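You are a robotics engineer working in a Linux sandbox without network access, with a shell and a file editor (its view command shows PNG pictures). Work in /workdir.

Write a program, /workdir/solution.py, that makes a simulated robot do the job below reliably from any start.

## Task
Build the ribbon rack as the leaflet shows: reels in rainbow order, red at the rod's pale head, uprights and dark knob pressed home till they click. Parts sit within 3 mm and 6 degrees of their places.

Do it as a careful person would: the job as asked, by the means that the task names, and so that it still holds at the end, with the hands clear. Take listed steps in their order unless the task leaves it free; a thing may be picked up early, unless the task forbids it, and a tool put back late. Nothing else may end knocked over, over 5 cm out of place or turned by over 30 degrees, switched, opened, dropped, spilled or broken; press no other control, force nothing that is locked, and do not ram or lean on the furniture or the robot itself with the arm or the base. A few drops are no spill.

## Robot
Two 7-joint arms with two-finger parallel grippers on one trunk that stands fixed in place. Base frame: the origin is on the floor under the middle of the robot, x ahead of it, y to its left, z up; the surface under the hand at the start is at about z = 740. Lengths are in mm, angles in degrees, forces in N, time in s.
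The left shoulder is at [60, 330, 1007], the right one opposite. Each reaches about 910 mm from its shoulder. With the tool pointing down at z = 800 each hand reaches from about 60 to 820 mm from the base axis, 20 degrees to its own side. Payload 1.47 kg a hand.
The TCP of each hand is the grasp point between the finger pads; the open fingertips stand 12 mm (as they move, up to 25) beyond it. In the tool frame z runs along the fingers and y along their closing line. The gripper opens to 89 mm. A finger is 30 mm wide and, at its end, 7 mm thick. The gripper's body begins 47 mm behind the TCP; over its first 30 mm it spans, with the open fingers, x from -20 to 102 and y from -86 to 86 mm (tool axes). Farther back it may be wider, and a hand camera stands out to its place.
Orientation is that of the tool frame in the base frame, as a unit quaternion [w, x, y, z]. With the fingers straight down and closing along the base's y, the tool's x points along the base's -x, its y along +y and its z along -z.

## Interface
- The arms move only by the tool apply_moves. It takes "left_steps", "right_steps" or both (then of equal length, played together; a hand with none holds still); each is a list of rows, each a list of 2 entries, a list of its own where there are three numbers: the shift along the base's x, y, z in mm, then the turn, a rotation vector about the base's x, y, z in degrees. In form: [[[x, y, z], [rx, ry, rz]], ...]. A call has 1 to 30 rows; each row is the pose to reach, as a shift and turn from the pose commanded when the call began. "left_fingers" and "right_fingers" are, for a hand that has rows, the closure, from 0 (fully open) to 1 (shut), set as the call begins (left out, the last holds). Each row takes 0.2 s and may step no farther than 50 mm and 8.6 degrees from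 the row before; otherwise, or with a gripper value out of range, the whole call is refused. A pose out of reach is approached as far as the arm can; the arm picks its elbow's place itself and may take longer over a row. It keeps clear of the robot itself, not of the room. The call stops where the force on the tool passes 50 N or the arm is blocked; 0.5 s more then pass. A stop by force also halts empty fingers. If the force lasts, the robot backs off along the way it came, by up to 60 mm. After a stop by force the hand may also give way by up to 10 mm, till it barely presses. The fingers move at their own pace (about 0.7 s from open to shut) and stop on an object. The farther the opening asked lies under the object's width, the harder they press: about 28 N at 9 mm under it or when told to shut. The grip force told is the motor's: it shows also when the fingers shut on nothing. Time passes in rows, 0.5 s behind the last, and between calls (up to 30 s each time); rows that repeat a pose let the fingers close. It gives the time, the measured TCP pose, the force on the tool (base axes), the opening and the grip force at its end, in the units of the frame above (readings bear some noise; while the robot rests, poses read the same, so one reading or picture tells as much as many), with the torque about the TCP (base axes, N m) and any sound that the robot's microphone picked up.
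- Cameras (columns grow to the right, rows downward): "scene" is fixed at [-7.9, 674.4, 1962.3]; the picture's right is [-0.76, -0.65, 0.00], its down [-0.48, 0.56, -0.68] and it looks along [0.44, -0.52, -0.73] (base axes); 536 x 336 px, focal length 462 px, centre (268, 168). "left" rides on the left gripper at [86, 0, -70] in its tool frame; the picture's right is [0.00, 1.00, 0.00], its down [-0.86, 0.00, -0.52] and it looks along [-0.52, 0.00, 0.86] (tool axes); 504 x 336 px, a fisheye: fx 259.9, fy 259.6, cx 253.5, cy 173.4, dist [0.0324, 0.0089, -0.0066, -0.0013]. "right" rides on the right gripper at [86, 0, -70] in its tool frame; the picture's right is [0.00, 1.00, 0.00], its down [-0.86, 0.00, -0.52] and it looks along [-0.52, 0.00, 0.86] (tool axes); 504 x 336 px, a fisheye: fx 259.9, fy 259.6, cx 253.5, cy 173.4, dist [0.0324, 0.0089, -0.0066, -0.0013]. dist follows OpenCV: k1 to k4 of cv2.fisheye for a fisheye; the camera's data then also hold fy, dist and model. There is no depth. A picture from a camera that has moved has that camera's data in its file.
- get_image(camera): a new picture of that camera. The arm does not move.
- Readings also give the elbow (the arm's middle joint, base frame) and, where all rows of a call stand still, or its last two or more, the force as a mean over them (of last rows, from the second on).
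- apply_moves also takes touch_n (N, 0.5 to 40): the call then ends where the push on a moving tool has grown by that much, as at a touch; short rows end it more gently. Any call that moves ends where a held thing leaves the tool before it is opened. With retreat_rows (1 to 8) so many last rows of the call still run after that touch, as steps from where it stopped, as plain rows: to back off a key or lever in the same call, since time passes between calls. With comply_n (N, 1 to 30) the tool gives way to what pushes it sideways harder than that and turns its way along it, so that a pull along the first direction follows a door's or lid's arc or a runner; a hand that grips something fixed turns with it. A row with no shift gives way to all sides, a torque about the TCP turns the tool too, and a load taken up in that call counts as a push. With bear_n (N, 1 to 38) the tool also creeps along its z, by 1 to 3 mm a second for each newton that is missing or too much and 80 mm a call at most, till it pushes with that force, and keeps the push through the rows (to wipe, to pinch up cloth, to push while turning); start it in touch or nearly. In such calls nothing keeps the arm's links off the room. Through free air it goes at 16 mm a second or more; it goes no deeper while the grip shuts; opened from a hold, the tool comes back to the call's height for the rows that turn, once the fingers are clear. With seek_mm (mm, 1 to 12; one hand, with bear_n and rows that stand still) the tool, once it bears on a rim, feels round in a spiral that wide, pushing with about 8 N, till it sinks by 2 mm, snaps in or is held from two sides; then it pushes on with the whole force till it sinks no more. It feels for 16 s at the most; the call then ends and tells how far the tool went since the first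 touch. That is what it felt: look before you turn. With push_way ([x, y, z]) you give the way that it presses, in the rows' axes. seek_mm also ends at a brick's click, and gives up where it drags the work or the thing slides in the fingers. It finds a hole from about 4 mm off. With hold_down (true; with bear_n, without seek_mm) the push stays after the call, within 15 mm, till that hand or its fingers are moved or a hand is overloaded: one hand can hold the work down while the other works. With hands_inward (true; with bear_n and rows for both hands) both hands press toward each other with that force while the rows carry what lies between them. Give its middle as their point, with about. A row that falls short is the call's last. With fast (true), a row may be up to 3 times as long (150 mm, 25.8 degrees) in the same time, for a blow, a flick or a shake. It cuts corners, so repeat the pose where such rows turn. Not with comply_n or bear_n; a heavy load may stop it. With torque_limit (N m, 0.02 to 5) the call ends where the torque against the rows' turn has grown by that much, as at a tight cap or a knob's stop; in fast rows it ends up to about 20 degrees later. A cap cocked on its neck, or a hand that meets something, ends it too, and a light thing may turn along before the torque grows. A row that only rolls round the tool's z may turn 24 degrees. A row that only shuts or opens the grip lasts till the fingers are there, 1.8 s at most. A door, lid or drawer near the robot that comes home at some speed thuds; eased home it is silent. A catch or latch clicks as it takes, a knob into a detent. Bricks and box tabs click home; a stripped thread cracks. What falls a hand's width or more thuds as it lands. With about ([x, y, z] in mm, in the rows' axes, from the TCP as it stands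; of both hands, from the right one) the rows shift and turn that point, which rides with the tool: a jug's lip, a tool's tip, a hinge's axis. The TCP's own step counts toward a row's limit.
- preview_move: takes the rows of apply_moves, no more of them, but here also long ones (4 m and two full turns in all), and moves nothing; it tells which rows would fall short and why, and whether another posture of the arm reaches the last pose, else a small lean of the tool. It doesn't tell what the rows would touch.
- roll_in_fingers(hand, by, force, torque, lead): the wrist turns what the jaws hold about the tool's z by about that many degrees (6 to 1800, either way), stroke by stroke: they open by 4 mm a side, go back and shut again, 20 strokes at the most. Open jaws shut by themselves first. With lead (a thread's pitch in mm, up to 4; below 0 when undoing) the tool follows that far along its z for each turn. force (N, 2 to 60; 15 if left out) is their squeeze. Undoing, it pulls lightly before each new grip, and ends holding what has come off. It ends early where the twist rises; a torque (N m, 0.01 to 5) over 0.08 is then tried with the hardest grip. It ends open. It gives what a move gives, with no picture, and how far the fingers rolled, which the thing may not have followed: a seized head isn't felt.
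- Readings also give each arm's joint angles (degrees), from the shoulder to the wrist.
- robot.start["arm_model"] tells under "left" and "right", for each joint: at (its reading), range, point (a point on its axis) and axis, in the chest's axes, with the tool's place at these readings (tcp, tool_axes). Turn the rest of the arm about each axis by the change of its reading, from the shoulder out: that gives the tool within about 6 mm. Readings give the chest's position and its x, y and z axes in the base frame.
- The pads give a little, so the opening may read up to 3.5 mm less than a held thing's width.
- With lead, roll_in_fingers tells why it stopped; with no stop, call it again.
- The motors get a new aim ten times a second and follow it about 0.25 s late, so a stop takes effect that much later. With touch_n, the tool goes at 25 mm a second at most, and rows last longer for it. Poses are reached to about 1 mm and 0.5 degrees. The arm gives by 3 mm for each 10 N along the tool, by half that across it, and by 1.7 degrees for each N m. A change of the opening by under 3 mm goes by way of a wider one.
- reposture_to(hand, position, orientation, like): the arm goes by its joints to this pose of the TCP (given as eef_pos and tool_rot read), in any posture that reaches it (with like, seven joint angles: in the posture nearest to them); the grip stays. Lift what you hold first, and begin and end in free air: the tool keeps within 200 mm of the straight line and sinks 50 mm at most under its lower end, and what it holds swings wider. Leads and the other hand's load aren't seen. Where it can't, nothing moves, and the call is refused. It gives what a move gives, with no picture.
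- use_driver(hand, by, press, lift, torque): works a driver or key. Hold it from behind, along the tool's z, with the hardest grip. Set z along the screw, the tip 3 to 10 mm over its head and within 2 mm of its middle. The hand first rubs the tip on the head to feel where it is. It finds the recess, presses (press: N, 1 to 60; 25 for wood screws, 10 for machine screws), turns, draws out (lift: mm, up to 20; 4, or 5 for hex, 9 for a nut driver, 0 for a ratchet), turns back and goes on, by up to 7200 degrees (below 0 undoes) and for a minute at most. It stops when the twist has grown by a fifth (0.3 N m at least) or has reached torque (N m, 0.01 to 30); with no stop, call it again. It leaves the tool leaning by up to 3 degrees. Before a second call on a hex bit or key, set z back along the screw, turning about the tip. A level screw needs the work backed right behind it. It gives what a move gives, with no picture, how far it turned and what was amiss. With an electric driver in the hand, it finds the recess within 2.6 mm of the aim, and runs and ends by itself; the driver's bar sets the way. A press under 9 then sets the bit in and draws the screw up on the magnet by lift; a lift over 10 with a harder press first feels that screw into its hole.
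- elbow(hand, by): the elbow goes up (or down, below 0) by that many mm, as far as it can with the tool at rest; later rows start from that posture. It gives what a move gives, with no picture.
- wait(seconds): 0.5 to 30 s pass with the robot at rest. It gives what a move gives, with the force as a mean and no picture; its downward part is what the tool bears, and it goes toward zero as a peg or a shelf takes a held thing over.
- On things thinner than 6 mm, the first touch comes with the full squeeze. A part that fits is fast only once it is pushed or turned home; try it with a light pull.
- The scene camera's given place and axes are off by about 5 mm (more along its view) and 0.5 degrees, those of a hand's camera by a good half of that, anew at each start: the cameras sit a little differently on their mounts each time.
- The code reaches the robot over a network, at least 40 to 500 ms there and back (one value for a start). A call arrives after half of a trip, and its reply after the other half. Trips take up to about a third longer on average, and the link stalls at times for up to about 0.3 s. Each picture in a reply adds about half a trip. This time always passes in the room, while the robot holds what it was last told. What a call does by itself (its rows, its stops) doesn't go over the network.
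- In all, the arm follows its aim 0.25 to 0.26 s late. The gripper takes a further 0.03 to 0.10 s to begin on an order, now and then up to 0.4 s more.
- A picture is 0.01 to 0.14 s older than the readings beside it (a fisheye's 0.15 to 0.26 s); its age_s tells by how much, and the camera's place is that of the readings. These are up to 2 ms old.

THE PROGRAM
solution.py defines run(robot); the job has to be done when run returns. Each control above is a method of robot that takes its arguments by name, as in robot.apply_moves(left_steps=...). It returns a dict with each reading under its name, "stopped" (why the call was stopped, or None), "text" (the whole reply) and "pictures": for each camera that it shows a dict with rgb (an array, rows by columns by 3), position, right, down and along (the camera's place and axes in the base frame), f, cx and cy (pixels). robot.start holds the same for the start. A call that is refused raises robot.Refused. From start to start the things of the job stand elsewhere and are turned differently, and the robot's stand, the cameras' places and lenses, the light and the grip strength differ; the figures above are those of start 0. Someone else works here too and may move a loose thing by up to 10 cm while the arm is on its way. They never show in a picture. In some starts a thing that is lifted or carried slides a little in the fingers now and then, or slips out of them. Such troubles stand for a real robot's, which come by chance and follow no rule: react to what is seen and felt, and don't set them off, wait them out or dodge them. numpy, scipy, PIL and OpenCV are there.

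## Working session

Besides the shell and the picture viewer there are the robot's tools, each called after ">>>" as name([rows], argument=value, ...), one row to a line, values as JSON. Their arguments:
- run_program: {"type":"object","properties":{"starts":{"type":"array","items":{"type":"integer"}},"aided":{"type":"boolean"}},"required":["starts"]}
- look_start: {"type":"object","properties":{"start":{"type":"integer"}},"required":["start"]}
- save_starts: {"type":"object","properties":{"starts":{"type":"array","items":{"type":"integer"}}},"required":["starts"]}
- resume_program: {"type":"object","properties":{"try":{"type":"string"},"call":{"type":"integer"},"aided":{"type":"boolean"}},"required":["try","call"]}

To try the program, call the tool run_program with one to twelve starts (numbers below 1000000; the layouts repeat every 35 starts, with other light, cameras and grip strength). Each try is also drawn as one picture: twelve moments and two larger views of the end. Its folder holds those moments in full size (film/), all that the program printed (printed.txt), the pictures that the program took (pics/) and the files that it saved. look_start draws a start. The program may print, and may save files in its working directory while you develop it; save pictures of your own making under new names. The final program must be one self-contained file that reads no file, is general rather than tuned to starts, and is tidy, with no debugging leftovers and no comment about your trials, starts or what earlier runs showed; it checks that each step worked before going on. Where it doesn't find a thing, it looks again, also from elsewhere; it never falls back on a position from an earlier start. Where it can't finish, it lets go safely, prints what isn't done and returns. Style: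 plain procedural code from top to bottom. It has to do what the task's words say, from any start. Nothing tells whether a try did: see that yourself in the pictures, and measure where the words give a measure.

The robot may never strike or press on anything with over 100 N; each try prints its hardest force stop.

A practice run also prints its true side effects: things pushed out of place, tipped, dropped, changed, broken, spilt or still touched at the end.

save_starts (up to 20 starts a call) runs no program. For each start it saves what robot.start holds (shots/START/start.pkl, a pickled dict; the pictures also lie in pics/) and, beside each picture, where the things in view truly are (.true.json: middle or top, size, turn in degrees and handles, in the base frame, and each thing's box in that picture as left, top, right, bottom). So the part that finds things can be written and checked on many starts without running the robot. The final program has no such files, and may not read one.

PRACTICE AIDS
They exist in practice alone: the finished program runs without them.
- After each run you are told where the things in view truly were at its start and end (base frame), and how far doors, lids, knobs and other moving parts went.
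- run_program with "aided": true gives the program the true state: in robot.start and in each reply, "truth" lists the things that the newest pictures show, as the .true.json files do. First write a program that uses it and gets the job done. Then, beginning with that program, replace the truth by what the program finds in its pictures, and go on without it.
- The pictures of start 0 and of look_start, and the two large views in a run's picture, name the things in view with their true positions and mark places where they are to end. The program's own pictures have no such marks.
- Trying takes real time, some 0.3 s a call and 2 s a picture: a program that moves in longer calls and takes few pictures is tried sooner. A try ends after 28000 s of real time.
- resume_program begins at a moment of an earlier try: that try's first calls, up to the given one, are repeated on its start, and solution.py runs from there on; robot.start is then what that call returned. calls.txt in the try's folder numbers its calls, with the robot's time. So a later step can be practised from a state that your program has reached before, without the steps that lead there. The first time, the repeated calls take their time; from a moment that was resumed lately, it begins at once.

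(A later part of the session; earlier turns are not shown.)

>>> run_program(starts=[112,113,114,115,116,117,118,119,120,121,122,123])

```text
start 112: the program ran to its end; ended at 570 s after 351 calls; force stops 0; side effects: none; picture: runs/031_start112/film.png
truly, at the start (base frame, mm): ribbon rack base middle [731.0, 65.0, 769.0], turned -91.0 degrees; ribbon rod middle [552.0, 261.0, 774.0], turned 0.0 degrees; red ribbon reel middle [597.0, -274.0, 761.0], turned -27.0 degrees; orange ribbon reel middle [472.0, -11.0, 761.0], turned -110.0 degrees; yellow ribbon reel middle [723.0, -127.0, 761.0], turned -76.0 degrees; green ribbon reel middle [492.0, -207.0, 761.0], turned -46.0 degrees; blue ribbon reel middle [776.0, -258.0, 761.0], turned -146.0 degrees; purple ribbon reel middle [628.0, -140.0, 761.0], turned -90.0 degrees; walnut upright middle [723.0, 328.0, 790.0], turned -90.0 degrees; walnut upright middle [723.0, 272.0, 790.0], turned -90.0 degrees; walnut end knob middle [429.0, -135.0, 749.0], turned 6.0 degrees; rod cradle middle [553.0, 270.0, 762.0], turned -90.0 degrees; grey project board middle [623.0, 50.0, 744.0], turned -90.0 degrees; upright holder middle [723.0, 300.0, 758.0], turned -90.0 degrees
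truly, at the end (base frame, mm): ribbon rack base middle [733.0, 72.0, 769.0], turned -91.0 degrees; ribbon rod middle [733.0, 75.0, 808.0], turned -1.0 degrees; red ribbon reel middle [734.0, 136.0, 808.0], turned -1.0 degrees; orange ribbon reel middle [734.0, 111.0, 808.0], turned 179.0 degrees; yellow ribbon reel middle [733.0, 86.0, 808.0], turned 179.0 degrees; green ribbon reel middle [733.0, 58.0, 808.0], turned -1.0 degrees; blue ribbon reel middle [733.0, 33.0, 808.0], turned 179.0 degrees; purple ribbon reel middle [732.0, 5.0, 808.0], turned 179.0 degrees; walnut upright middle [735.0, 157.0, 792.0], turned -91.0 degrees; walnut upright middle [732.0, -13.0, 792.0], turned -91.0 degrees; walnut end knob middle [732.0, -30.0, 808.0], turned -1.0 degrees; rod cradle middle [552.0, 270.0, 762.0], turned -90.0 degrees; pink baby t-shirt middle [677.0, -446.0, 773.0]
The ribbon rack is built.

start 113: the program ran to its end; ended at 695 s after 372 calls; force stops 0; side effects: none; picture: runs/031_start113/film.png
truly, at the start (base frame, mm): ribbon rack base middle [663.0, 50.0, 769.0], turned -90.0 degrees; ribbon rod middle [552.0, 261.0, 774.0], turned 0.0 degrees; red ribbon reel middle [592.0, -231.0, 761.0], turned -50.0 degrees; orange ribbon reel middle [538.0, 10.0, 761.0], turned -90.0 degrees; yellow ribbon reel middle [723.0, -150.0, 761.0], turned -90.0 degrees; green ribbon reel middle [444.0, -153.0, 758.0], turned -148.0 degrees; blue ribbon reel middle [718.0, -272.0, 761.0], turned 27.0 degrees; purple ribbon reel middle [607.0, -136.0, 761.0], turned 118.0 degrees; walnut upright middle [723.0, 328.0, 790.0], turned -90.0 degrees; walnut upright middle [723.0, 272.0, 790.0], turned -90.0 degrees; walnut end knob middle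 [496.0, -62.0, 758.0], turned -173.0 degrees; rod cradle middle [553.0, 270.0, 762.0], turned -90.0 degrees; pink baby t-shirt middle [677.0, -447.0, 773.0]; grey project board middle [623.0, 50.0, 744.0], turned -90.0 degrees; upright holder middle [723.0, 300.0, 758.0], turned -90.0 degrees
truly, at the end (base frame, mm): ribbon rack base middle [665.0, 55.0, 769.0], turned -90.0 degrees; ribbon rod middle [665.0, 59.0, 808.0], turned 0.0 degrees; red ribbon reel middle [665.0, 121.0, 808.0], turned -180.0 degrees; orange ribbon reel middle [665.0, 95.0, 808.0], turned -180.0 degrees; yellow ribbon reel middle [665.0, 67.0, 808.0], turned -180.0 degrees; green ribbon reel middle [665.0, 41.0, 808.0], turned 0.0 degrees; blue ribbon reel middle [665.0, 16.0, 808.0], turned 0.0 degrees; purple ribbon reel middle [665.0, -9.0, 808.0], turned 0.0 degrees; walnut upright middle [665.0, 140.0, 792.0], turned -90.0 degrees; walnut upright middle [666.0, -30.0, 792.0], turned -90.0 degrees; walnut end knob middle [666.0, -46.0, 808.0], turned -180.0 degrees; rod cradle middle [553.0, 270.0, 762.0], turned -90.0 degrees; pink baby t-shirt middle [677.0, -447.0, 773.0]
The ribbon rack is built.

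start 114: the program ran to its end; ended at 761 s after 423 calls; force stops 0; side effects: none; picture: runs/031_start114/film.png
truly, at the start (base frame, mm): ribbon rack base middle [445.0, 246.0, 766.0], turned 89.0 degrees; ribbon rod middle [552.0, 261.0, 774.0], turned 0.0 degrees; red ribbon reel middle [609.0, -271.0, 761.0], turned -91.0 degrees; orange ribbon reel middle [565.0, 24.0, 761.0], turned 75.0 degrees; yellow ribbon reel middle [727.0, -112.0, 761.0], turned 76.0 degrees; green ribbon reel middle [524.0, -202.0, 761.0], turned 31.0 degrees; blue ribbon reel middle [767.0, -293.0, 761.0], turned -113.0 degrees; purple ribbon reel middle [628.0, -140.0, 761.0], turned -90.0 degrees; walnut upright middle [723.0, 328.0, 790.0], turned -90.0 degrees; walnut upright middle [723.0, 272.0, 790.0], turned -90.0 degrees; walnut end knob middle [499.0, -54.0, 758.0], turned -131.0 degrees; rod cradle middle [553.0, 270.0, 762.0], turned -90.0 degrees; grey project board middle [623.0, 50.0, 744.0], turned -90.0 degrees; upright holder middle [723.0, 300.0, 758.0], turned -90.0 degrees
truly, at the end (base frame, mm): ribbon rack base middle [686.0, 77.0, 769.0], turned 90.0 degrees; ribbon rod middle [686.0, 80.0, 808.0], turned 0.0 degrees; red ribbon reel middle [686.0, 142.0, 808.0], turned -180.0 degrees; orange ribbon reel middle [686.0, 116.0, 808.0], turned 0.0 degrees; yellow ribbon reel middle [686.0, 91.0, 808.0], turned 0.0 degrees; green ribbon reel middle [686.0, 62.0, 808.0], turned 0.0 degrees; blue ribbon reel middle [687.0, 37.0, 808.0], turned -180.0 degrees; purple ribbon reel middle [687.0, 12.0, 808.0], turned -180.0 degrees; walnut upright middle [685.0, 162.0, 792.0], turned -90.0 degrees; walnut upright middle [687.0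, -8.0, 792.0], turned -89.0 degrees; walnut end knob middle [687.0, -24.0, 808.0], turned -180.0 degrees; rod cradle middle [552.0, 270.0, 762.0], turned -90.0 degrees; pink baby t-shirt middle [677.0, -446.0, 773.0]
Trouble with the yellow: the yellow left the fingers
Trouble with the green: the green left the fingers
The ribbon rack is built.

start 115: the program ran to its end; ended at 635 s after 352 calls; force stops 0; side effects: none; picture: runs/031_start115/film.png
truly, at the start (base frame, mm): ribbon rack base middle [663.0, 50.0, 769.0], turned -90.0 degrees; ribbon rod middle [552.0, 261.0, 774.0], turned 0.0 degrees; red ribbon reel middle [626.0, -345.0, 752.0], turned 90.0 degrees; orange ribbon reel middle [572.0, 5.0, 761.0], turned 12.0 degrees; yellow ribbon reel middle [719.0, -136.0, 761.0], turned 38.0 degrees; green ribbon reel middle [509.0, -228.0, 761.0], turned -133.0 degrees; blue ribbon reel middle [800.0, -296.0, 758.0], turned -44.0 degrees; purple ribbon reel middle [628.0, -140.0, 761.0], turned -90.0 degrees; walnut upright middle [723.0, 328.0, 790.0], turned -90.0 degrees; walnut upright middle [723.0, 272.0, 790.0], turned -90.0 degrees; walnut end knob middle [560.0, -64.0, 758.0], turned 56.0 degrees; rod cradle middle [553.0, 270.0, 762.0], turned -90.0 degrees; grey project board middle [623.0, 50.0, 744.0], turned -90.0 degrees
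truly, at the end (base frame, mm): ribbon rack base middle [665.0, 53.0, 769.0], turned -90.0 degrees; ribbon rod middle [665.0, 57.0, 808.0], turned 0.0 degrees; red ribbon reel middle [665.0, 118.0, 808.0], turned 0.0 degrees; orange ribbon reel middle [665.0, 92.0, 808.0], turned 0.0 degrees; yellow ribbon reel middle [665.0, 67.0, 808.0], turned 180.0 degrees; green ribbon reel middle [665.0, 39.0, 808.0], turned 180.0 degrees; blue ribbon reel middle [665.0, 14.0, 808.0], turned 180.0 degrees; purple ribbon reel middle [665.0, -11.0, 808.0], turned 180.0 degrees; walnut upright middle [665.0, 138.0, 792.0], turned -90.0 degrees; walnut upright middle [665.0, -32.0, 792.0], turned -90.0 degrees; walnut end knob middle [665.0, -47.0, 808.0], turned 0.0 degrees; rod cradle middle [551.0, 270.0, 762.0], turned -90.0 degrees; pink baby t-shirt middle [677.0, -446.0, 773.0]
The ribbon rack is built.

start 116: the program ran to its end; ended at 565 s after 339 calls; force stops 0; side effects: none; picture: runs/031_start116/film.png
truly, at the start (base frame, mm): ribbon rack base middle [690.0, 78.0, 769.0], turned 92.0 degrees; ribbon rod middle [552.0, 261.0, 774.0], turned 0.0 degrees; red ribbon reel middle [634.0, -241.0, 761.0], turned -130.0 degrees; orange ribbon reel middle [571.0, 35.0, 761.0], turned 148.0 degrees; yellow ribbon reel middle [723.0, -150.0, 761.0], turned -90.0 degrees; green ribbon reel middle [528.0, -211.0, 761.0], turned -106.0 degrees; blue ribbon reel middle [847.0, -269.0, 752.0], turned -73.0 degrees; purple ribbon reel middle [628.0, -140.0, 761.0], turned -90.0 degrees; walnut upright middle [723.0, 328.0, 790.0], turned -90.0 degrees; walnut upright middle [723.0, 272.0, 790.0], turned -90.0 degrees; walnut end knob middle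 [500.0, -71.0, 758.0], turned -157.0 degrees; rod cradle middle [553.0, 270.0, 762.0], turned -90.0 degrees; grey project board middle [623.0, 50.0, 744.0], turned -90.0 degrees; upright holder middle [723.0, 300.0, 758.0], turned -90.0 degrees
truly, at the end (base frame, mm): ribbon rack base middle [692.0, 82.0, 769.0], turned 92.0 degrees; ribbon rod middle [692.0, 86.0, 808.0], turned 2.0 degrees; red ribbon reel middle [690.0, 147.0, 808.0], turned -178.0 degrees; orange ribbon reel middle [691.0, 122.0, 808.0], turned 2.0 degrees; yellow ribbon reel middle [691.0, 97.0, 808.0], turned -178.0 degrees; green ribbon reel middle [693.0, 68.0, 808.0], turned -178.0 degrees; blue ribbon reel middle [693.0, 43.0, 808.0], turned -178.0 degrees; purple ribbon reel middle [694.0, 18.0, 808.0], turned -178.0 degrees; walnut upright middle [689.0, 167.0, 792.0], turned -88.0 degrees; walnut upright middle [695.0, -3.0, 792.0], turned -88.0 degrees; walnut end knob middle [695.0, -18.0, 808.0], turned -178.0 degrees; rod cradle middle [551.0, 270.0, 762.0], turned -90.0 degrees; pink baby t-shirt middle [677.0, -446.0, 773.0]
The ribbon rack is built.

start 117: the program ran to its end; ended at 573 s after 335 calls; force stops 0; side effects: none; picture: runs/031_start117/film.png
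truly, at the start (base frame, mm): ribbon rack base middle [663.0, 50.0, 769.0], turned -90.0 degrees; ribbon rod middle [552.0, 261.0, 774.0], turned 0.0 degrees; red ribbon reel middle [591.0, -327.0, 758.0], turned -140.0 degrees; orange ribbon reel middle [574.0, 6.0, 761.0], turned -84.0 degrees; yellow ribbon reel middle [723.0, -150.0, 761.0], turned -90.0 degrees; green ribbon reel middle [455.0, -207.0, 760.0], turned 133.0 degrees; blue ribbon reel middle [676.0, -275.0, 761.0], turned 9.0 degrees; purple ribbon reel middle [631.0, -120.0, 761.0], turned -73.0 degrees; walnut upright middle [723.0, 328.0, 790.0], turned -90.0 degrees; walnut upright middle [723.0, 272.0, 790.0], turned -90.0 degrees; walnut end knob middle [472.0, -76.0, 758.0], turned 122.0 degrees; rod cradle middle [553.0, 270.0, 762.0], turned -90.0 degrees; grey project board middle [623.0, 50.0, 744.0], turned -90.0 degrees; upright holder middle [723.0, 300.0, 758.0], turned -90.0 degrees
truly, at the end (base frame, mm): ribbon rack base middle [666.0, 51.0, 769.0], turned -90.0 degrees; ribbon rod middle [666.0, 55.0, 808.0], turned 0.0 degrees; red ribbon reel middle [666.0, 115.0, 808.0], turned -180.0 degrees; orange ribbon reel middle [666.0, 90.0, 808.0], turned -180.0 degrees; yellow ribbon reel middle [666.0, 65.0, 808.0], turned -180.0 degrees; green ribbon reel middle [666.0, 37.0, 808.0], turned -180.0 degrees; blue ribbon reel middle [666.0, 12.0, 808.0], turned 0.0 degrees; purple ribbon reel middle [667.0, -13.0, 808.0], turned -180.0 degrees; walnut upright middle [666.0, 136.0, 792.0], turned -90.0 degrees; walnut upright middle [666.0, -34.0, 792.0], turned -90.0 degrees; walnut end knob middle [667.0, -50.0, 808.0], turned -180.0 degrees; rod cradle middle [553.0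, 270.0, 762.0], turned -90.0 degrees; pink baby t-shirt middle [677.0, -447.0, 773.0]
The ribbon rack is built.

start 118: the program ran to its end; ended at 572 s after 342 calls; force stops 0; side effects: none; picture: runs/031_start118/film.png
truly, at the start (base frame, mm): ribbon rack base middle [671.0, 88.0, 769.0], turned 71.0 degrees; ribbon rod middle [552.0, 261.0, 774.0], turned 0.0 degrees; red ribbon reel middle [663.0, -317.0, 760.0], turned -2.0 degrees; orange ribbon reel middle [454.0, 32.0, 759.0], turned -74.0 degrees; yellow ribbon reel middle [744.0, -124.0, 761.0], turned 152.0 degrees; green ribbon reel middle [528.0, -218.0, 761.0], turned 86.0 degrees; blue ribbon reel middle [751.0, -254.0, 761.0], turned 129.0 degrees; purple ribbon reel middle [628.0, -140.0, 761.0], turned -90.0 degrees; walnut upright middle [723.0, 328.0, 790.0], turned -90.0 degrees; walnut upright middle [723.0, 272.0, 790.0], turned -90.0 degrees; walnut end knob middle [503.0, -95.0, 758.0], turned -145.0 degrees; rod cradle middle [553.0, 270.0, 762.0], turned -90.0 degrees; grey project board middle [623.0, 50.0, 744.0], turned -90.0 degrees; upright holder middle [723.0, 300.0, 758.0], turned -90.0 degrees; pink baby t-shirt middle [677.0, -446.0, 773.0]
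truly, at the end (base frame, mm): ribbon rack base middle [675.0, 92.0, 769.0], turned 72.0 degrees; ribbon rod middle [677.0, 95.0, 808.0], turned -19.0 degrees; red ribbon reel middle [696.0, 153.0, 808.0], turned -18.0 degrees; orange ribbon reel middle [688.0, 130.0, 808.0], turned -19.0 degrees; yellow ribbon reel middle [680.0, 106.0, 808.0], turned 161.0 degrees; green ribbon reel middle [672.0, 80.0, 808.0], turned -18.0 degrees; blue ribbon reel middle [663.0, 56.0, 808.0], turned 161.0 degrees; purple ribbon reel middle [655.0, 31.0, 808.0], turned 162.0 degrees; walnut upright middle [702.0, 172.0, 792.0], turned -108.0 degrees; walnut upright middle [648.0, 11.0, 792.0], turned -108.0 degrees; walnut end knob middle [643.0, -4.0, 808.0], turned 161.0 degrees; rod cradle middle [553.0, 270.0, 762.0], turned -90.0 degrees; pink baby t-shirt middle [677.0, -446.0, 773.0]
The ribbon rack is built.

start 119: the program ran to its end; ended at 842 s after 456 calls; force stops 0; side effects: none; picture: runs/031_start119/film.png
truly, at the start (base frame, mm): ribbon rack base middle [578.0, 73.0, 769.0], turned 169.0 degrees; ribbon rod middle [552.0, 261.0, 774.0], turned 0.0 degrees; red ribbon reel middle [587.0, -255.0, 761.0], turned 62.0 degrees; orange ribbon reel middle [451.0, -58.0, 759.0], turned -171.0 degrees; yellow ribbon reel middle [722.0, -125.0, 761.0], turned 79.0 degrees; green ribbon reel middle [488.0, -200.0, 761.0], turned 140.0 degrees; blue ribbon reel middle [684.0, -255.0, 761.0], turned -114.0 degrees; purple ribbon reel middle [628.0, -140.0, 761.0], turned -90.0 degrees; walnut upright middle [723.0, 328.0, 790.0], turned -90.0 degrees; walnut upright middle [723.0, 272.0, 790.0], turned -90.0 degrees; walnut end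 knob middle [561.0, -101.0, 758.0], turned -122.0 degrees; rod cradle middle [553.0, 270.0, 762.0], turned -90.0 degrees; grey project board middle [623.0, 50.0, 744.0], turned -90.0 degrees; upright holder middle [723.0, 300.0, 758.0], turned -90.0 degrees
truly, at the end (base frame, mm): ribbon rack base middle [647.0, 58.0, 769.0], turned 91.0 degrees; ribbon rod middle [647.0, 61.0, 808.0], turned 1.0 degrees; red ribbon reel middle [646.0, 123.0, 808.0], turned 1.0 degrees; orange ribbon reel middle [646.0, 98.0, 808.0], turned -179.0 degrees; yellow ribbon reel middle [647.0, 70.0, 808.0], turned 1.0 degrees; green ribbon reel middle [647.0, 45.0, 808.0], turned -179.0 degrees; blue ribbon reel middle [647.0, 20.0, 808.0], turned -179.0 degrees; purple ribbon reel middle [647.0, -6.0, 808.0], turned -179.0 degrees; walnut upright middle [646.0, 143.0, 792.0], turned -89.0 degrees; walnut upright middle [647.0, -27.0, 792.0], turned -89.0 degrees; walnut end knob middle [648.0, -43.0, 808.0], turned -179.0 degrees; rod cradle middle [552.0, 270.0, 762.0], turned -90.0 degrees; pink baby t-shirt middle [677.0, -446.0, 773.0]
Trouble with the base: the base left the fingers
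Trouble with the base: the fingers missed the base
The ribbon rack is built.

start 120: the program ran to its end; ended at 128 s after 53 calls; force stops 0; side effects: none; picture: runs/031_start120/film.png
truly, at the start (base frame, mm): ribbon rack base middle [663.0, 50.0, 769.0], turned -90.0 degrees; ribbon rod middle [552.0, 261.0, 774.0], turned 0.0 degrees; red ribbon reel middle [619.0, -328.0, 758.0], turned -37.0 degrees; orange ribbon reel middle [434.0, 47.0, 752.0], turned -71.0 degrees; yellow ribbon reel middle [723.0, -150.0, 761.0], turned -90.0 degrees; green ribbon reel middle [521.0, -205.0, 761.0], turned -2.0 degrees; blue ribbon reel middle [892.0, -208.0, 752.0], turned -51.0 degrees; purple ribbon reel middle [606.0, -147.0, 761.0], turned -122.0 degrees; walnut upright middle [723.0, 328.0, 790.0], turned -90.0 degrees; walnut upright middle [723.0, 272.0, 790.0], turned -90.0 degrees; walnut end knob middle [551.0, -51.0, 758.0], turned 178.0 degrees; rod cradle middle [553.0, 270.0, 762.0], turned -90.0 degrees; grey project board middle [623.0, 50.0, 744.0], turned -90.0 degrees; pink baby t-shirt middle [677.0, -446.0, 773.0]; upright holder middle [723.0, 300.0, 758.0], turned -90.0 degrees
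truly, at the end (base frame, mm): ribbon rack base middle [663.0, 50.0, 769.0], turned -90.0 degrees; ribbon rod middle [552.0, 261.0, 774.0], turned 0.0 degrees; red ribbon reel middle [619.0, -328.0, 758.0], turned -37.0 degrees; orange ribbon reel middle [434.0, 47.0, 752.0], turned -71.0 degrees; yellow ribbon reel middle [723.0, -150.0, 761.0], turned -90.0 degrees; green ribbon reel middle [521.0, -205.0, 761.0], turned -2.0 degrees; blue ribbon reel middle [892.0, -208.0, 752.0], turned -51.0 degrees; purple ribbon reel middle [606.0, -147.0, 761.0], turned -122.0 degrees; walnut upright middle [723.0, 328.0, 790.0], turned -90.0 degrees; walnut upright middle [723.0, 272.0, 790.0], turned -90.0 degrees; walnut end knob middle [551.0, -51.0, 758.0], turned 178.0 degrees; rod cradle middle [553.0, 270.0, 762.0], turned -90.0 degrees; pink baby t-shirt middle [677.0, -446.0, 773.0]
Not done: set_base (base), fit_upright (upright 2), fit_upright (upright 1), set_reel (red), set_reel (orange), set_reel (yellow), set_reel (green), set_reel (blue), set_reel (purple), start_rod (rod), push_rod_home (rod), fit_knob (knob), spread_reels (base), check_rack (base); not all parts were found.

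start 121: the program ran to its end; ended at 740 s after 393 calls; force stops 0; side effects: none; picture: runs/031_start121/film.png
truly, at the start (base frame, mm): ribbon rack base middle [707.0, 96.0, 769.0], turned 77.0 degrees; ribbon rod middle [552.0, 311.0, 774.0], turned 0.0 degrees; red ribbon reel middle [581.0, -267.0, 760.0], turned 111.0 degrees; orange ribbon reel middle [521.0, 52.0, 761.0], turned 176.0 degrees; yellow ribbon reel middle [709.0, -121.0, 761.0], turned -64.0 degrees; green ribbon reel middle [483.0, -135.0, 761.0], turned -121.0 degrees; blue ribbon reel middle [736.0, -253.0, 761.0], turned 71.0 degrees; purple ribbon reel middle [628.0, -90.0, 761.0], turned -90.0 degrees; walnut upright middle [723.0, 378.0, 790.0], turned -90.0 degrees; walnut upright middle [723.0, 322.0, 790.0], turned -90.0 degrees; walnut end knob middle [468.0, -54.0, 758.0], turned -7.0 degrees; grey project board middle [623.0, 100.0, 744.0], turned -90.0 degrees; rod cradle middle [553.0, 320.0, 762.0], turned -90.0 degrees; upright holder middle [723.0, 350.0, 758.0], turned -90.0 degrees; pink baby t-shirt middle [677.0, -396.0, 773.0]
truly, at the end (base frame, mm): ribbon rack base middle [711.0, 101.0, 769.0], turned 78.0 degrees; ribbon rod middle [712.0, 105.0, 808.0], turned -12.0 degrees; red ribbon reel middle [725.0, 164.0, 808.0], turned 168.0 degrees; orange ribbon reel middle [719.0, 140.0, 808.0], turned 168.0 degrees; yellow ribbon reel middle [714.0, 113.0, 808.0], turned 167.0 degrees; green ribbon reel middle [708.0, 89.0, 808.0], turned 168.0 degrees; blue ribbon reel middle [702.0, 62.0, 808.0], turned -12.0 degrees; purple ribbon reel middle [697.0, 38.0, 808.0], turned 168.0 degrees; walnut upright middle [730.0, 184.0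, 792.0], turned -102.0 degrees; walnut upright middle [693.0, 18.0, 792.0], turned -103.0 degrees; walnut end knob middle [689.0, 3.0, 808.0], turned -12.0 degrees; rod cradle middle [551.0, 320.0, 762.0], turned -90.0 degrees; pink baby t-shirt middle [677.0, -396.0, 773.0]
Trouble with the knob: no hand could take the knob where it lay
The ribbon rack is built.

start 122: the program ran to its end; ended at 751 s after 430 calls; force stops 0; side effects: none; picture: runs/031_start122/film.png
truly, at the start (base frame, mm): ribbon rack base middle [654.0, 2.0, 769.0], turned 180.0 degrees; ribbon rod middle [552.0, 261.0, 774.0], turned 0.0 degrees; red ribbon reel middle [604.0, -278.0, 761.0], turned 126.0 degrees; orange ribbon reel middle [451.0, -105.0, 759.0], turned -60.0 degrees; yellow ribbon reel middle [743.0, -170.0, 761.0], turned 25.0 degrees; green ribbon reel middle [511.0, -206.0, 761.0], turned -72.0 degrees; blue ribbon reel middle [760.0, -250.0, 761.0], turned -179.0 degrees; purple ribbon reel middle [600.0, -170.0, 761.0], turned -135.0 degrees; walnut upright middle [723.0, 328.0, 790.0], turned -90.0 degrees; walnut upright middle [723.0, 272.0, 790.0], turned -90.0 degrees; walnut end knob middle [538.0, -80.0, 758.0], turned -90.0 degrees; rod cradle middle [553.0, 270.0, 762.0], turned -90.0 degrees; grey project board middle [623.0, 50.0, 744.0], turned -90.0 degrees; upright holder middle [723.0, 300.0, 758.0], turned -90.0 degrees
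truly, at the end (base frame, mm): ribbon rack base middle [646.0, 57.0, 769.0], turned -90.0 degrees; ribbon rod middle [645.0, 60.0, 808.0], turned 0.0 degrees; red ribbon reel middle [646.0, 122.0, 808.0], turned 180.0 degrees; orange ribbon reel middle [646.0, 97.0, 808.0], turned 0.0 degrees; yellow ribbon reel middle [645.0, 69.0, 808.0], turned 0.0 degrees; green ribbon reel middle [645.0, 44.0, 808.0], turned 0.0 degrees; blue ribbon reel middle [645.0, 19.0, 808.0], turned 180.0 degrees; purple ribbon reel middle [645.0, -8.0, 808.0], turned 180.0 degrees; walnut upright middle [646.0, 142.0, 792.0], turned -90.0 degrees; walnut upright middle [646.0, -28.0, 792.0], turned -90.0 degrees; walnut end knob middle [645.0, -44.0, 808.0], turned 180.0 degrees; rod cradle middle [551.0, 270.0, 762.0], turned -90.0 degrees; pink baby t-shirt middle [677.0, -446.0, 773.0]
Trouble with the green: the green is not where it was
The ribbon rack is built.

start 123: the program ran to its end; ended at 686 s after 390 calls; force stops 0; side effects: none; picture: runs/031_start123/film.png
truly, at the start (base frame, mm): ribbon rack base middle [688.0, 208.0, 769.0], turned 103.0 degrees; ribbon rod middle [552.0, 361.0, 774.0], turned 0.0 degrees; red ribbon reel middle [605.0, -233.0, 757.0], turned -62.0 degrees; orange ribbon reel middle [442.0, 66.0, 758.0], turned 16.0 degrees; yellow ribbon reel middle [724.0, -75.0, 761.0], turned 75.0 degrees; green ribbon reel middle [525.0, -97.0, 761.0], turned -173.0 degrees; blue ribbon reel middle [730.0, -222.0, 759.0], turned 65.0 degrees; purple ribbon reel middle [639.0, -17.0, 761.0], turned 99.0 degrees; walnut upright middle [723.0, 428.0, 790.0], turned -90.0 degrees; walnut upright middle [723.0, 372.0, 790.0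], turned -90.0 degrees; walnut end knob middle [538.0, 20.0, 758.0], turned -90.0 degrees; rod cradle middle [553.0, 370.0, 762.0], turned -90.0 degrees; grey project board middle [623.0, 150.0, 744.0], turned -90.0 degrees; pink baby t-shirt middle [677.0, -346.0, 773.0]
truly, at the end (base frame, mm): ribbon rack base middle [667.0, 177.0, 769.0], turned 90.0 degrees; ribbon rod middle [667.0, 180.0, 808.0], turned 0.0 degrees; red ribbon reel middle [667.0, 244.0, 808.0], turned 0.0 degrees; orange ribbon reel middle [667.0, 217.0, 808.0], turned 0.0 degrees; yellow ribbon reel middle [667.0, 189.0, 808.0], turned 0.0 degrees; green ribbon reel middle [667.0, 164.0, 808.0], turned -180.0 degrees; blue ribbon reel middle [667.0, 137.0, 808.0], turned 0.0 degrees; purple ribbon reel middle [667.0, 112.0, 808.0], turned 0.0 degrees; walnut upright middle [666.0, 262.0, 792.0], turned -90.0 degrees; walnut upright middle [667.0, 92.0, 792.0], turned -90.0 degrees; walnut end knob middle [667.0, 76.0, 808.0], turned -180.0 degrees; rod cradle middle [553.0, 370.0, 762.0], turned -90.0 degrees; pink baby t-shirt middle [677.0, -346.0, 773.0]; grey project board middle [623.0, 150.0, 744.0], turned -90.0 degrees
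The ribbon rack is built.
```

```bash
cd /workdir && ls runs/031_start120 runs/031_start120/pics && cat runs/031_start120/calls.txt | cut -c1-200 | head -60; cat src/dev.py; cat tools/refind.py
```

```text
runs/031_start120:
calls.txt
film
film.png
pics
printed.txt
solution.py

runs/031_start120/pics:
000_left.json
000_left.png
000_right.json
000_right.png
000_scene.json
000_scene.png
005_left.json
005_left.png
006_right.json
006_right.png
011_left.json
011_left.png
015_left.json
015_left.png
019_left.json
019_left.png
022_left.json
022_left.png
027_right.json
027_right.png
031_right.json
031_right.png
035_right.json
035_right.png
038_right.json
038_right.png
043_left.json
043_left.png
044_right.json
044_right.png
049_left.json
049_left.png
050_right.json
050_right.png
055_left.json
055_left.png
056_right.json
056_right.png
061_left.json
061_left.png
062_right.json
062_right.png
1 4.3 s reposture_to
2 8.7 s reposture_to
3 9.9 s wait
4 10.1 s get_image
5 10.4 s get_image
6 14.5 s reposture_to
7 17.9 s reposture_to
8 19.1 s wait
9 19.4 s get_image
10 22.7 s reposture_to
11 23.9 s wait
12 24.1 s get_image
13 27.6 s reposture_to
14 28.8 s wait
15 29.1 s get_image
16 31.1 s reposture_to
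17 32.3 s wait
18 32.5 s get_image
19 36.0 s reposture_to
20 39.0 s reposture_to
21 40.2 s wait
22 40.4 s get_image
23 44.4 s reposture_to
24 45.6 s wait
25 45.8 s get_image
26 50.0 s reposture_to
27 51.2 s wait
28 51.5 s get_image
29 53.5 s reposture_to
30 54.9 s wait
31 55.0 s get_image
32 85.5 s reposture_to
33 88.4 s reposture_to
34 89.6 s wait
35 89.8 s get_image
36 90.2 s get_image
37 99.2 s reposture_to
38 101.3 s reposture_to
39 102.5 s wait
40 102.7 s get_image
41 103.0 s get_image
42 110.3 s reposture_to
43 111.9 s reposture_to
44 113.2 s wait
45 113.4 s get_image
46 113.8 s get_image
47 119.8 s reposture_to
48 122.0 s reposture_to
49 123.2 s wait
50 123.4 s get_image
51 123.8 s get_image
52 126.1 s reposture_to
53 127.6 s reposture_to

# ================================================================ development only
import pickle as _pk, time as _tm, sys as _sys
np.set_printoptions(precision=2, suppress=True, linewidth=200)
DEV = {'n': 0, 'calls': 0, 'truth': {}}
_call, _make_view = call, make_view
def call(name, **kw):
    r = _call(name, **kw)
    DEV['calls'] += 1
    t = [l for l in r['text'].split('\n') if not l.startswith(('left_', 'right_', 'left j', 'right j', 'clock', 'chest', 'truth', 'taken'))]
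    if name != 'get_image' and (t or r['stopped']): note('   <%d' % DEV['calls'], name, ' | '.join(t)[:400], '||', r['stopped'] if r['stopped'] and r['stopped'] not in r['text'] else '')
    if r.get('truth'): DEV['truth'] = r['truth']
    return r
def make_view(hand, picture, hands):
    v = _make_view(hand, picture, hands)
    v['id'] = DEV['calls']
    if 'link' in ROBOT and ROBOT['link'] is not None:
        _pk.dump(dict(hand=hand, picture=picture, hands=hands, truth=DEV['truth'], state=dev_state()), open('v%03d.pkl' % DEV['calls'], 'wb'))
    return v
def dev_state():
    return dict(calls=DEV['calls'], world={k: dict(v) for k, v in WORLD.items()}, robot={k: (dict(v) if k in HANDS else v) for k, v in ROBOT.items() if k not in ('link', 'readings', 'views')},
                readings={k: v for k, v in ROBOT['readings'].items() if k != 'pictures'})
def dev_load(st):
    WORLD.clear(); WORLD.update(st['world']); ROBOT.update(st['robot'])
    for h in HANDS: ROBOT[h].setdefault('offset', np.zeros(3))
    ROBOT.setdefault('clicks', 0); WORLD.setdefault("trunk", thing("trunk", pose(Z * TABLE_Z)))
    for h in HANDS: ROBOT[h].setdefault('ahead', []); ROBOT[h].setdefault('home', SEEDS[7])
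    for w in WORLD.values():
        if w['kind'] in SOLIDS: w['solids'] = SOLIDS[w['kind']]
        if w['kind'] in SETTING[:-1]: w['colour'] = 'grey'
def dev_pose(T):
    return '%s x%s z%s' % (T[:3, 3].round(1), T[:3, 0].round(3).tolist(), T[:3, 2].round(3).tolist())
def note(*a):
    with open('log.txt', 'a') as f: print('[%d]' % DEV['calls'], *a, file=f)
def dev_save(tag):
    note('== saved', tag)
    _pk.dump(dev_state(), open('state_%s.pkl' % tag, 'wb'))
def dev_force(hand):
    return 'F%s T%s gap %.1f' % (reading(hand, 'wrist_force'), reading(hand, 'ft_torque'), gap_of(hand))
def dev_rel(name, ref='base'):
    T = inverse(WORLD[ref]['T']) @ WORLD[name]['T']
    return '%s %s rot%s' % (name, T[:3, 3].round(2), turn_between(pose(), T).round(1))
def dev_resume(robot, blob):
    import base64, zlib
    sts = [_pk.loads(zlib.decompress(base64.b64decode(b))) for b in blob]
    def off(st):
        if 'pictures' in robot.start and 'left_eef_pos' not in robot.start:
            return abs(float(robot.start.get('clock', 0)) - float(st['readings']['clock']))
        return abs(float(robot.start['clock']) - float(st['readings']['clock'])) + sum(length(np.array(robot.start[h + '_joint angles']) - st['readings'][h + '_joint angles']) for h in HANDS)
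    st = min(sts, key=off); note('resume', [round(off(s), 1) for s in sts], list(robot.start))
    dev_load(st); ROBOT.update(link=robot, readings=robot.start if 'left_eef_pos' in robot.start else st['readings']); DEV['calls'] = st['calls']

def dev_report():
    note('END', ROBOT['readings'].get('clock'), 'cpu %.0f' % _tm.process_time())
"""refind.py rundir name views... : find_again and whereabouts on those views"""
import sys; sys.path.insert(0,'/workdir/tools')
from off import *
import numpy as np
g=load('d_track.py'); g['note']=lambda*a:print(*a); G=type('G',(),{'__getattr__':lambda s,k:g[k]})()
d,name=sys.argv[1:3]; views=[one_view(g,'/workdir/runs/%s/v%03d.pkl'%(d,int(n))) for n in sys.argv[3:]]
W=g['WORLD']; W[name].update(lost=True,T=G.pose())
NAME={'knob':'walnut end knob','rod':'ribbon rod'}; want=NAME.get(name,'walnut upright' if 'upright' in name else name+' ribbon reel')
print('truth',[(a['centre'],a.get('yaw'),a.get('tilt')) for a in views[-1]['p']['truth'] if a['name']==want])
t=time.time(); print(np.array(G.whereabouts(views,name)).tolist(),time.time()-t)
sf=g['settle_fit']
def settle_fit(v,item,w):
    p=item['T'][:3,3].copy(); q=sf(v,item,w); print('  try',p.round(),'->',G.dev_pose(item['T']),'%.2f'%q); return q
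g['settle_fit']=settle_fit
print(G.find_again(views,name),time.time()-t)
```

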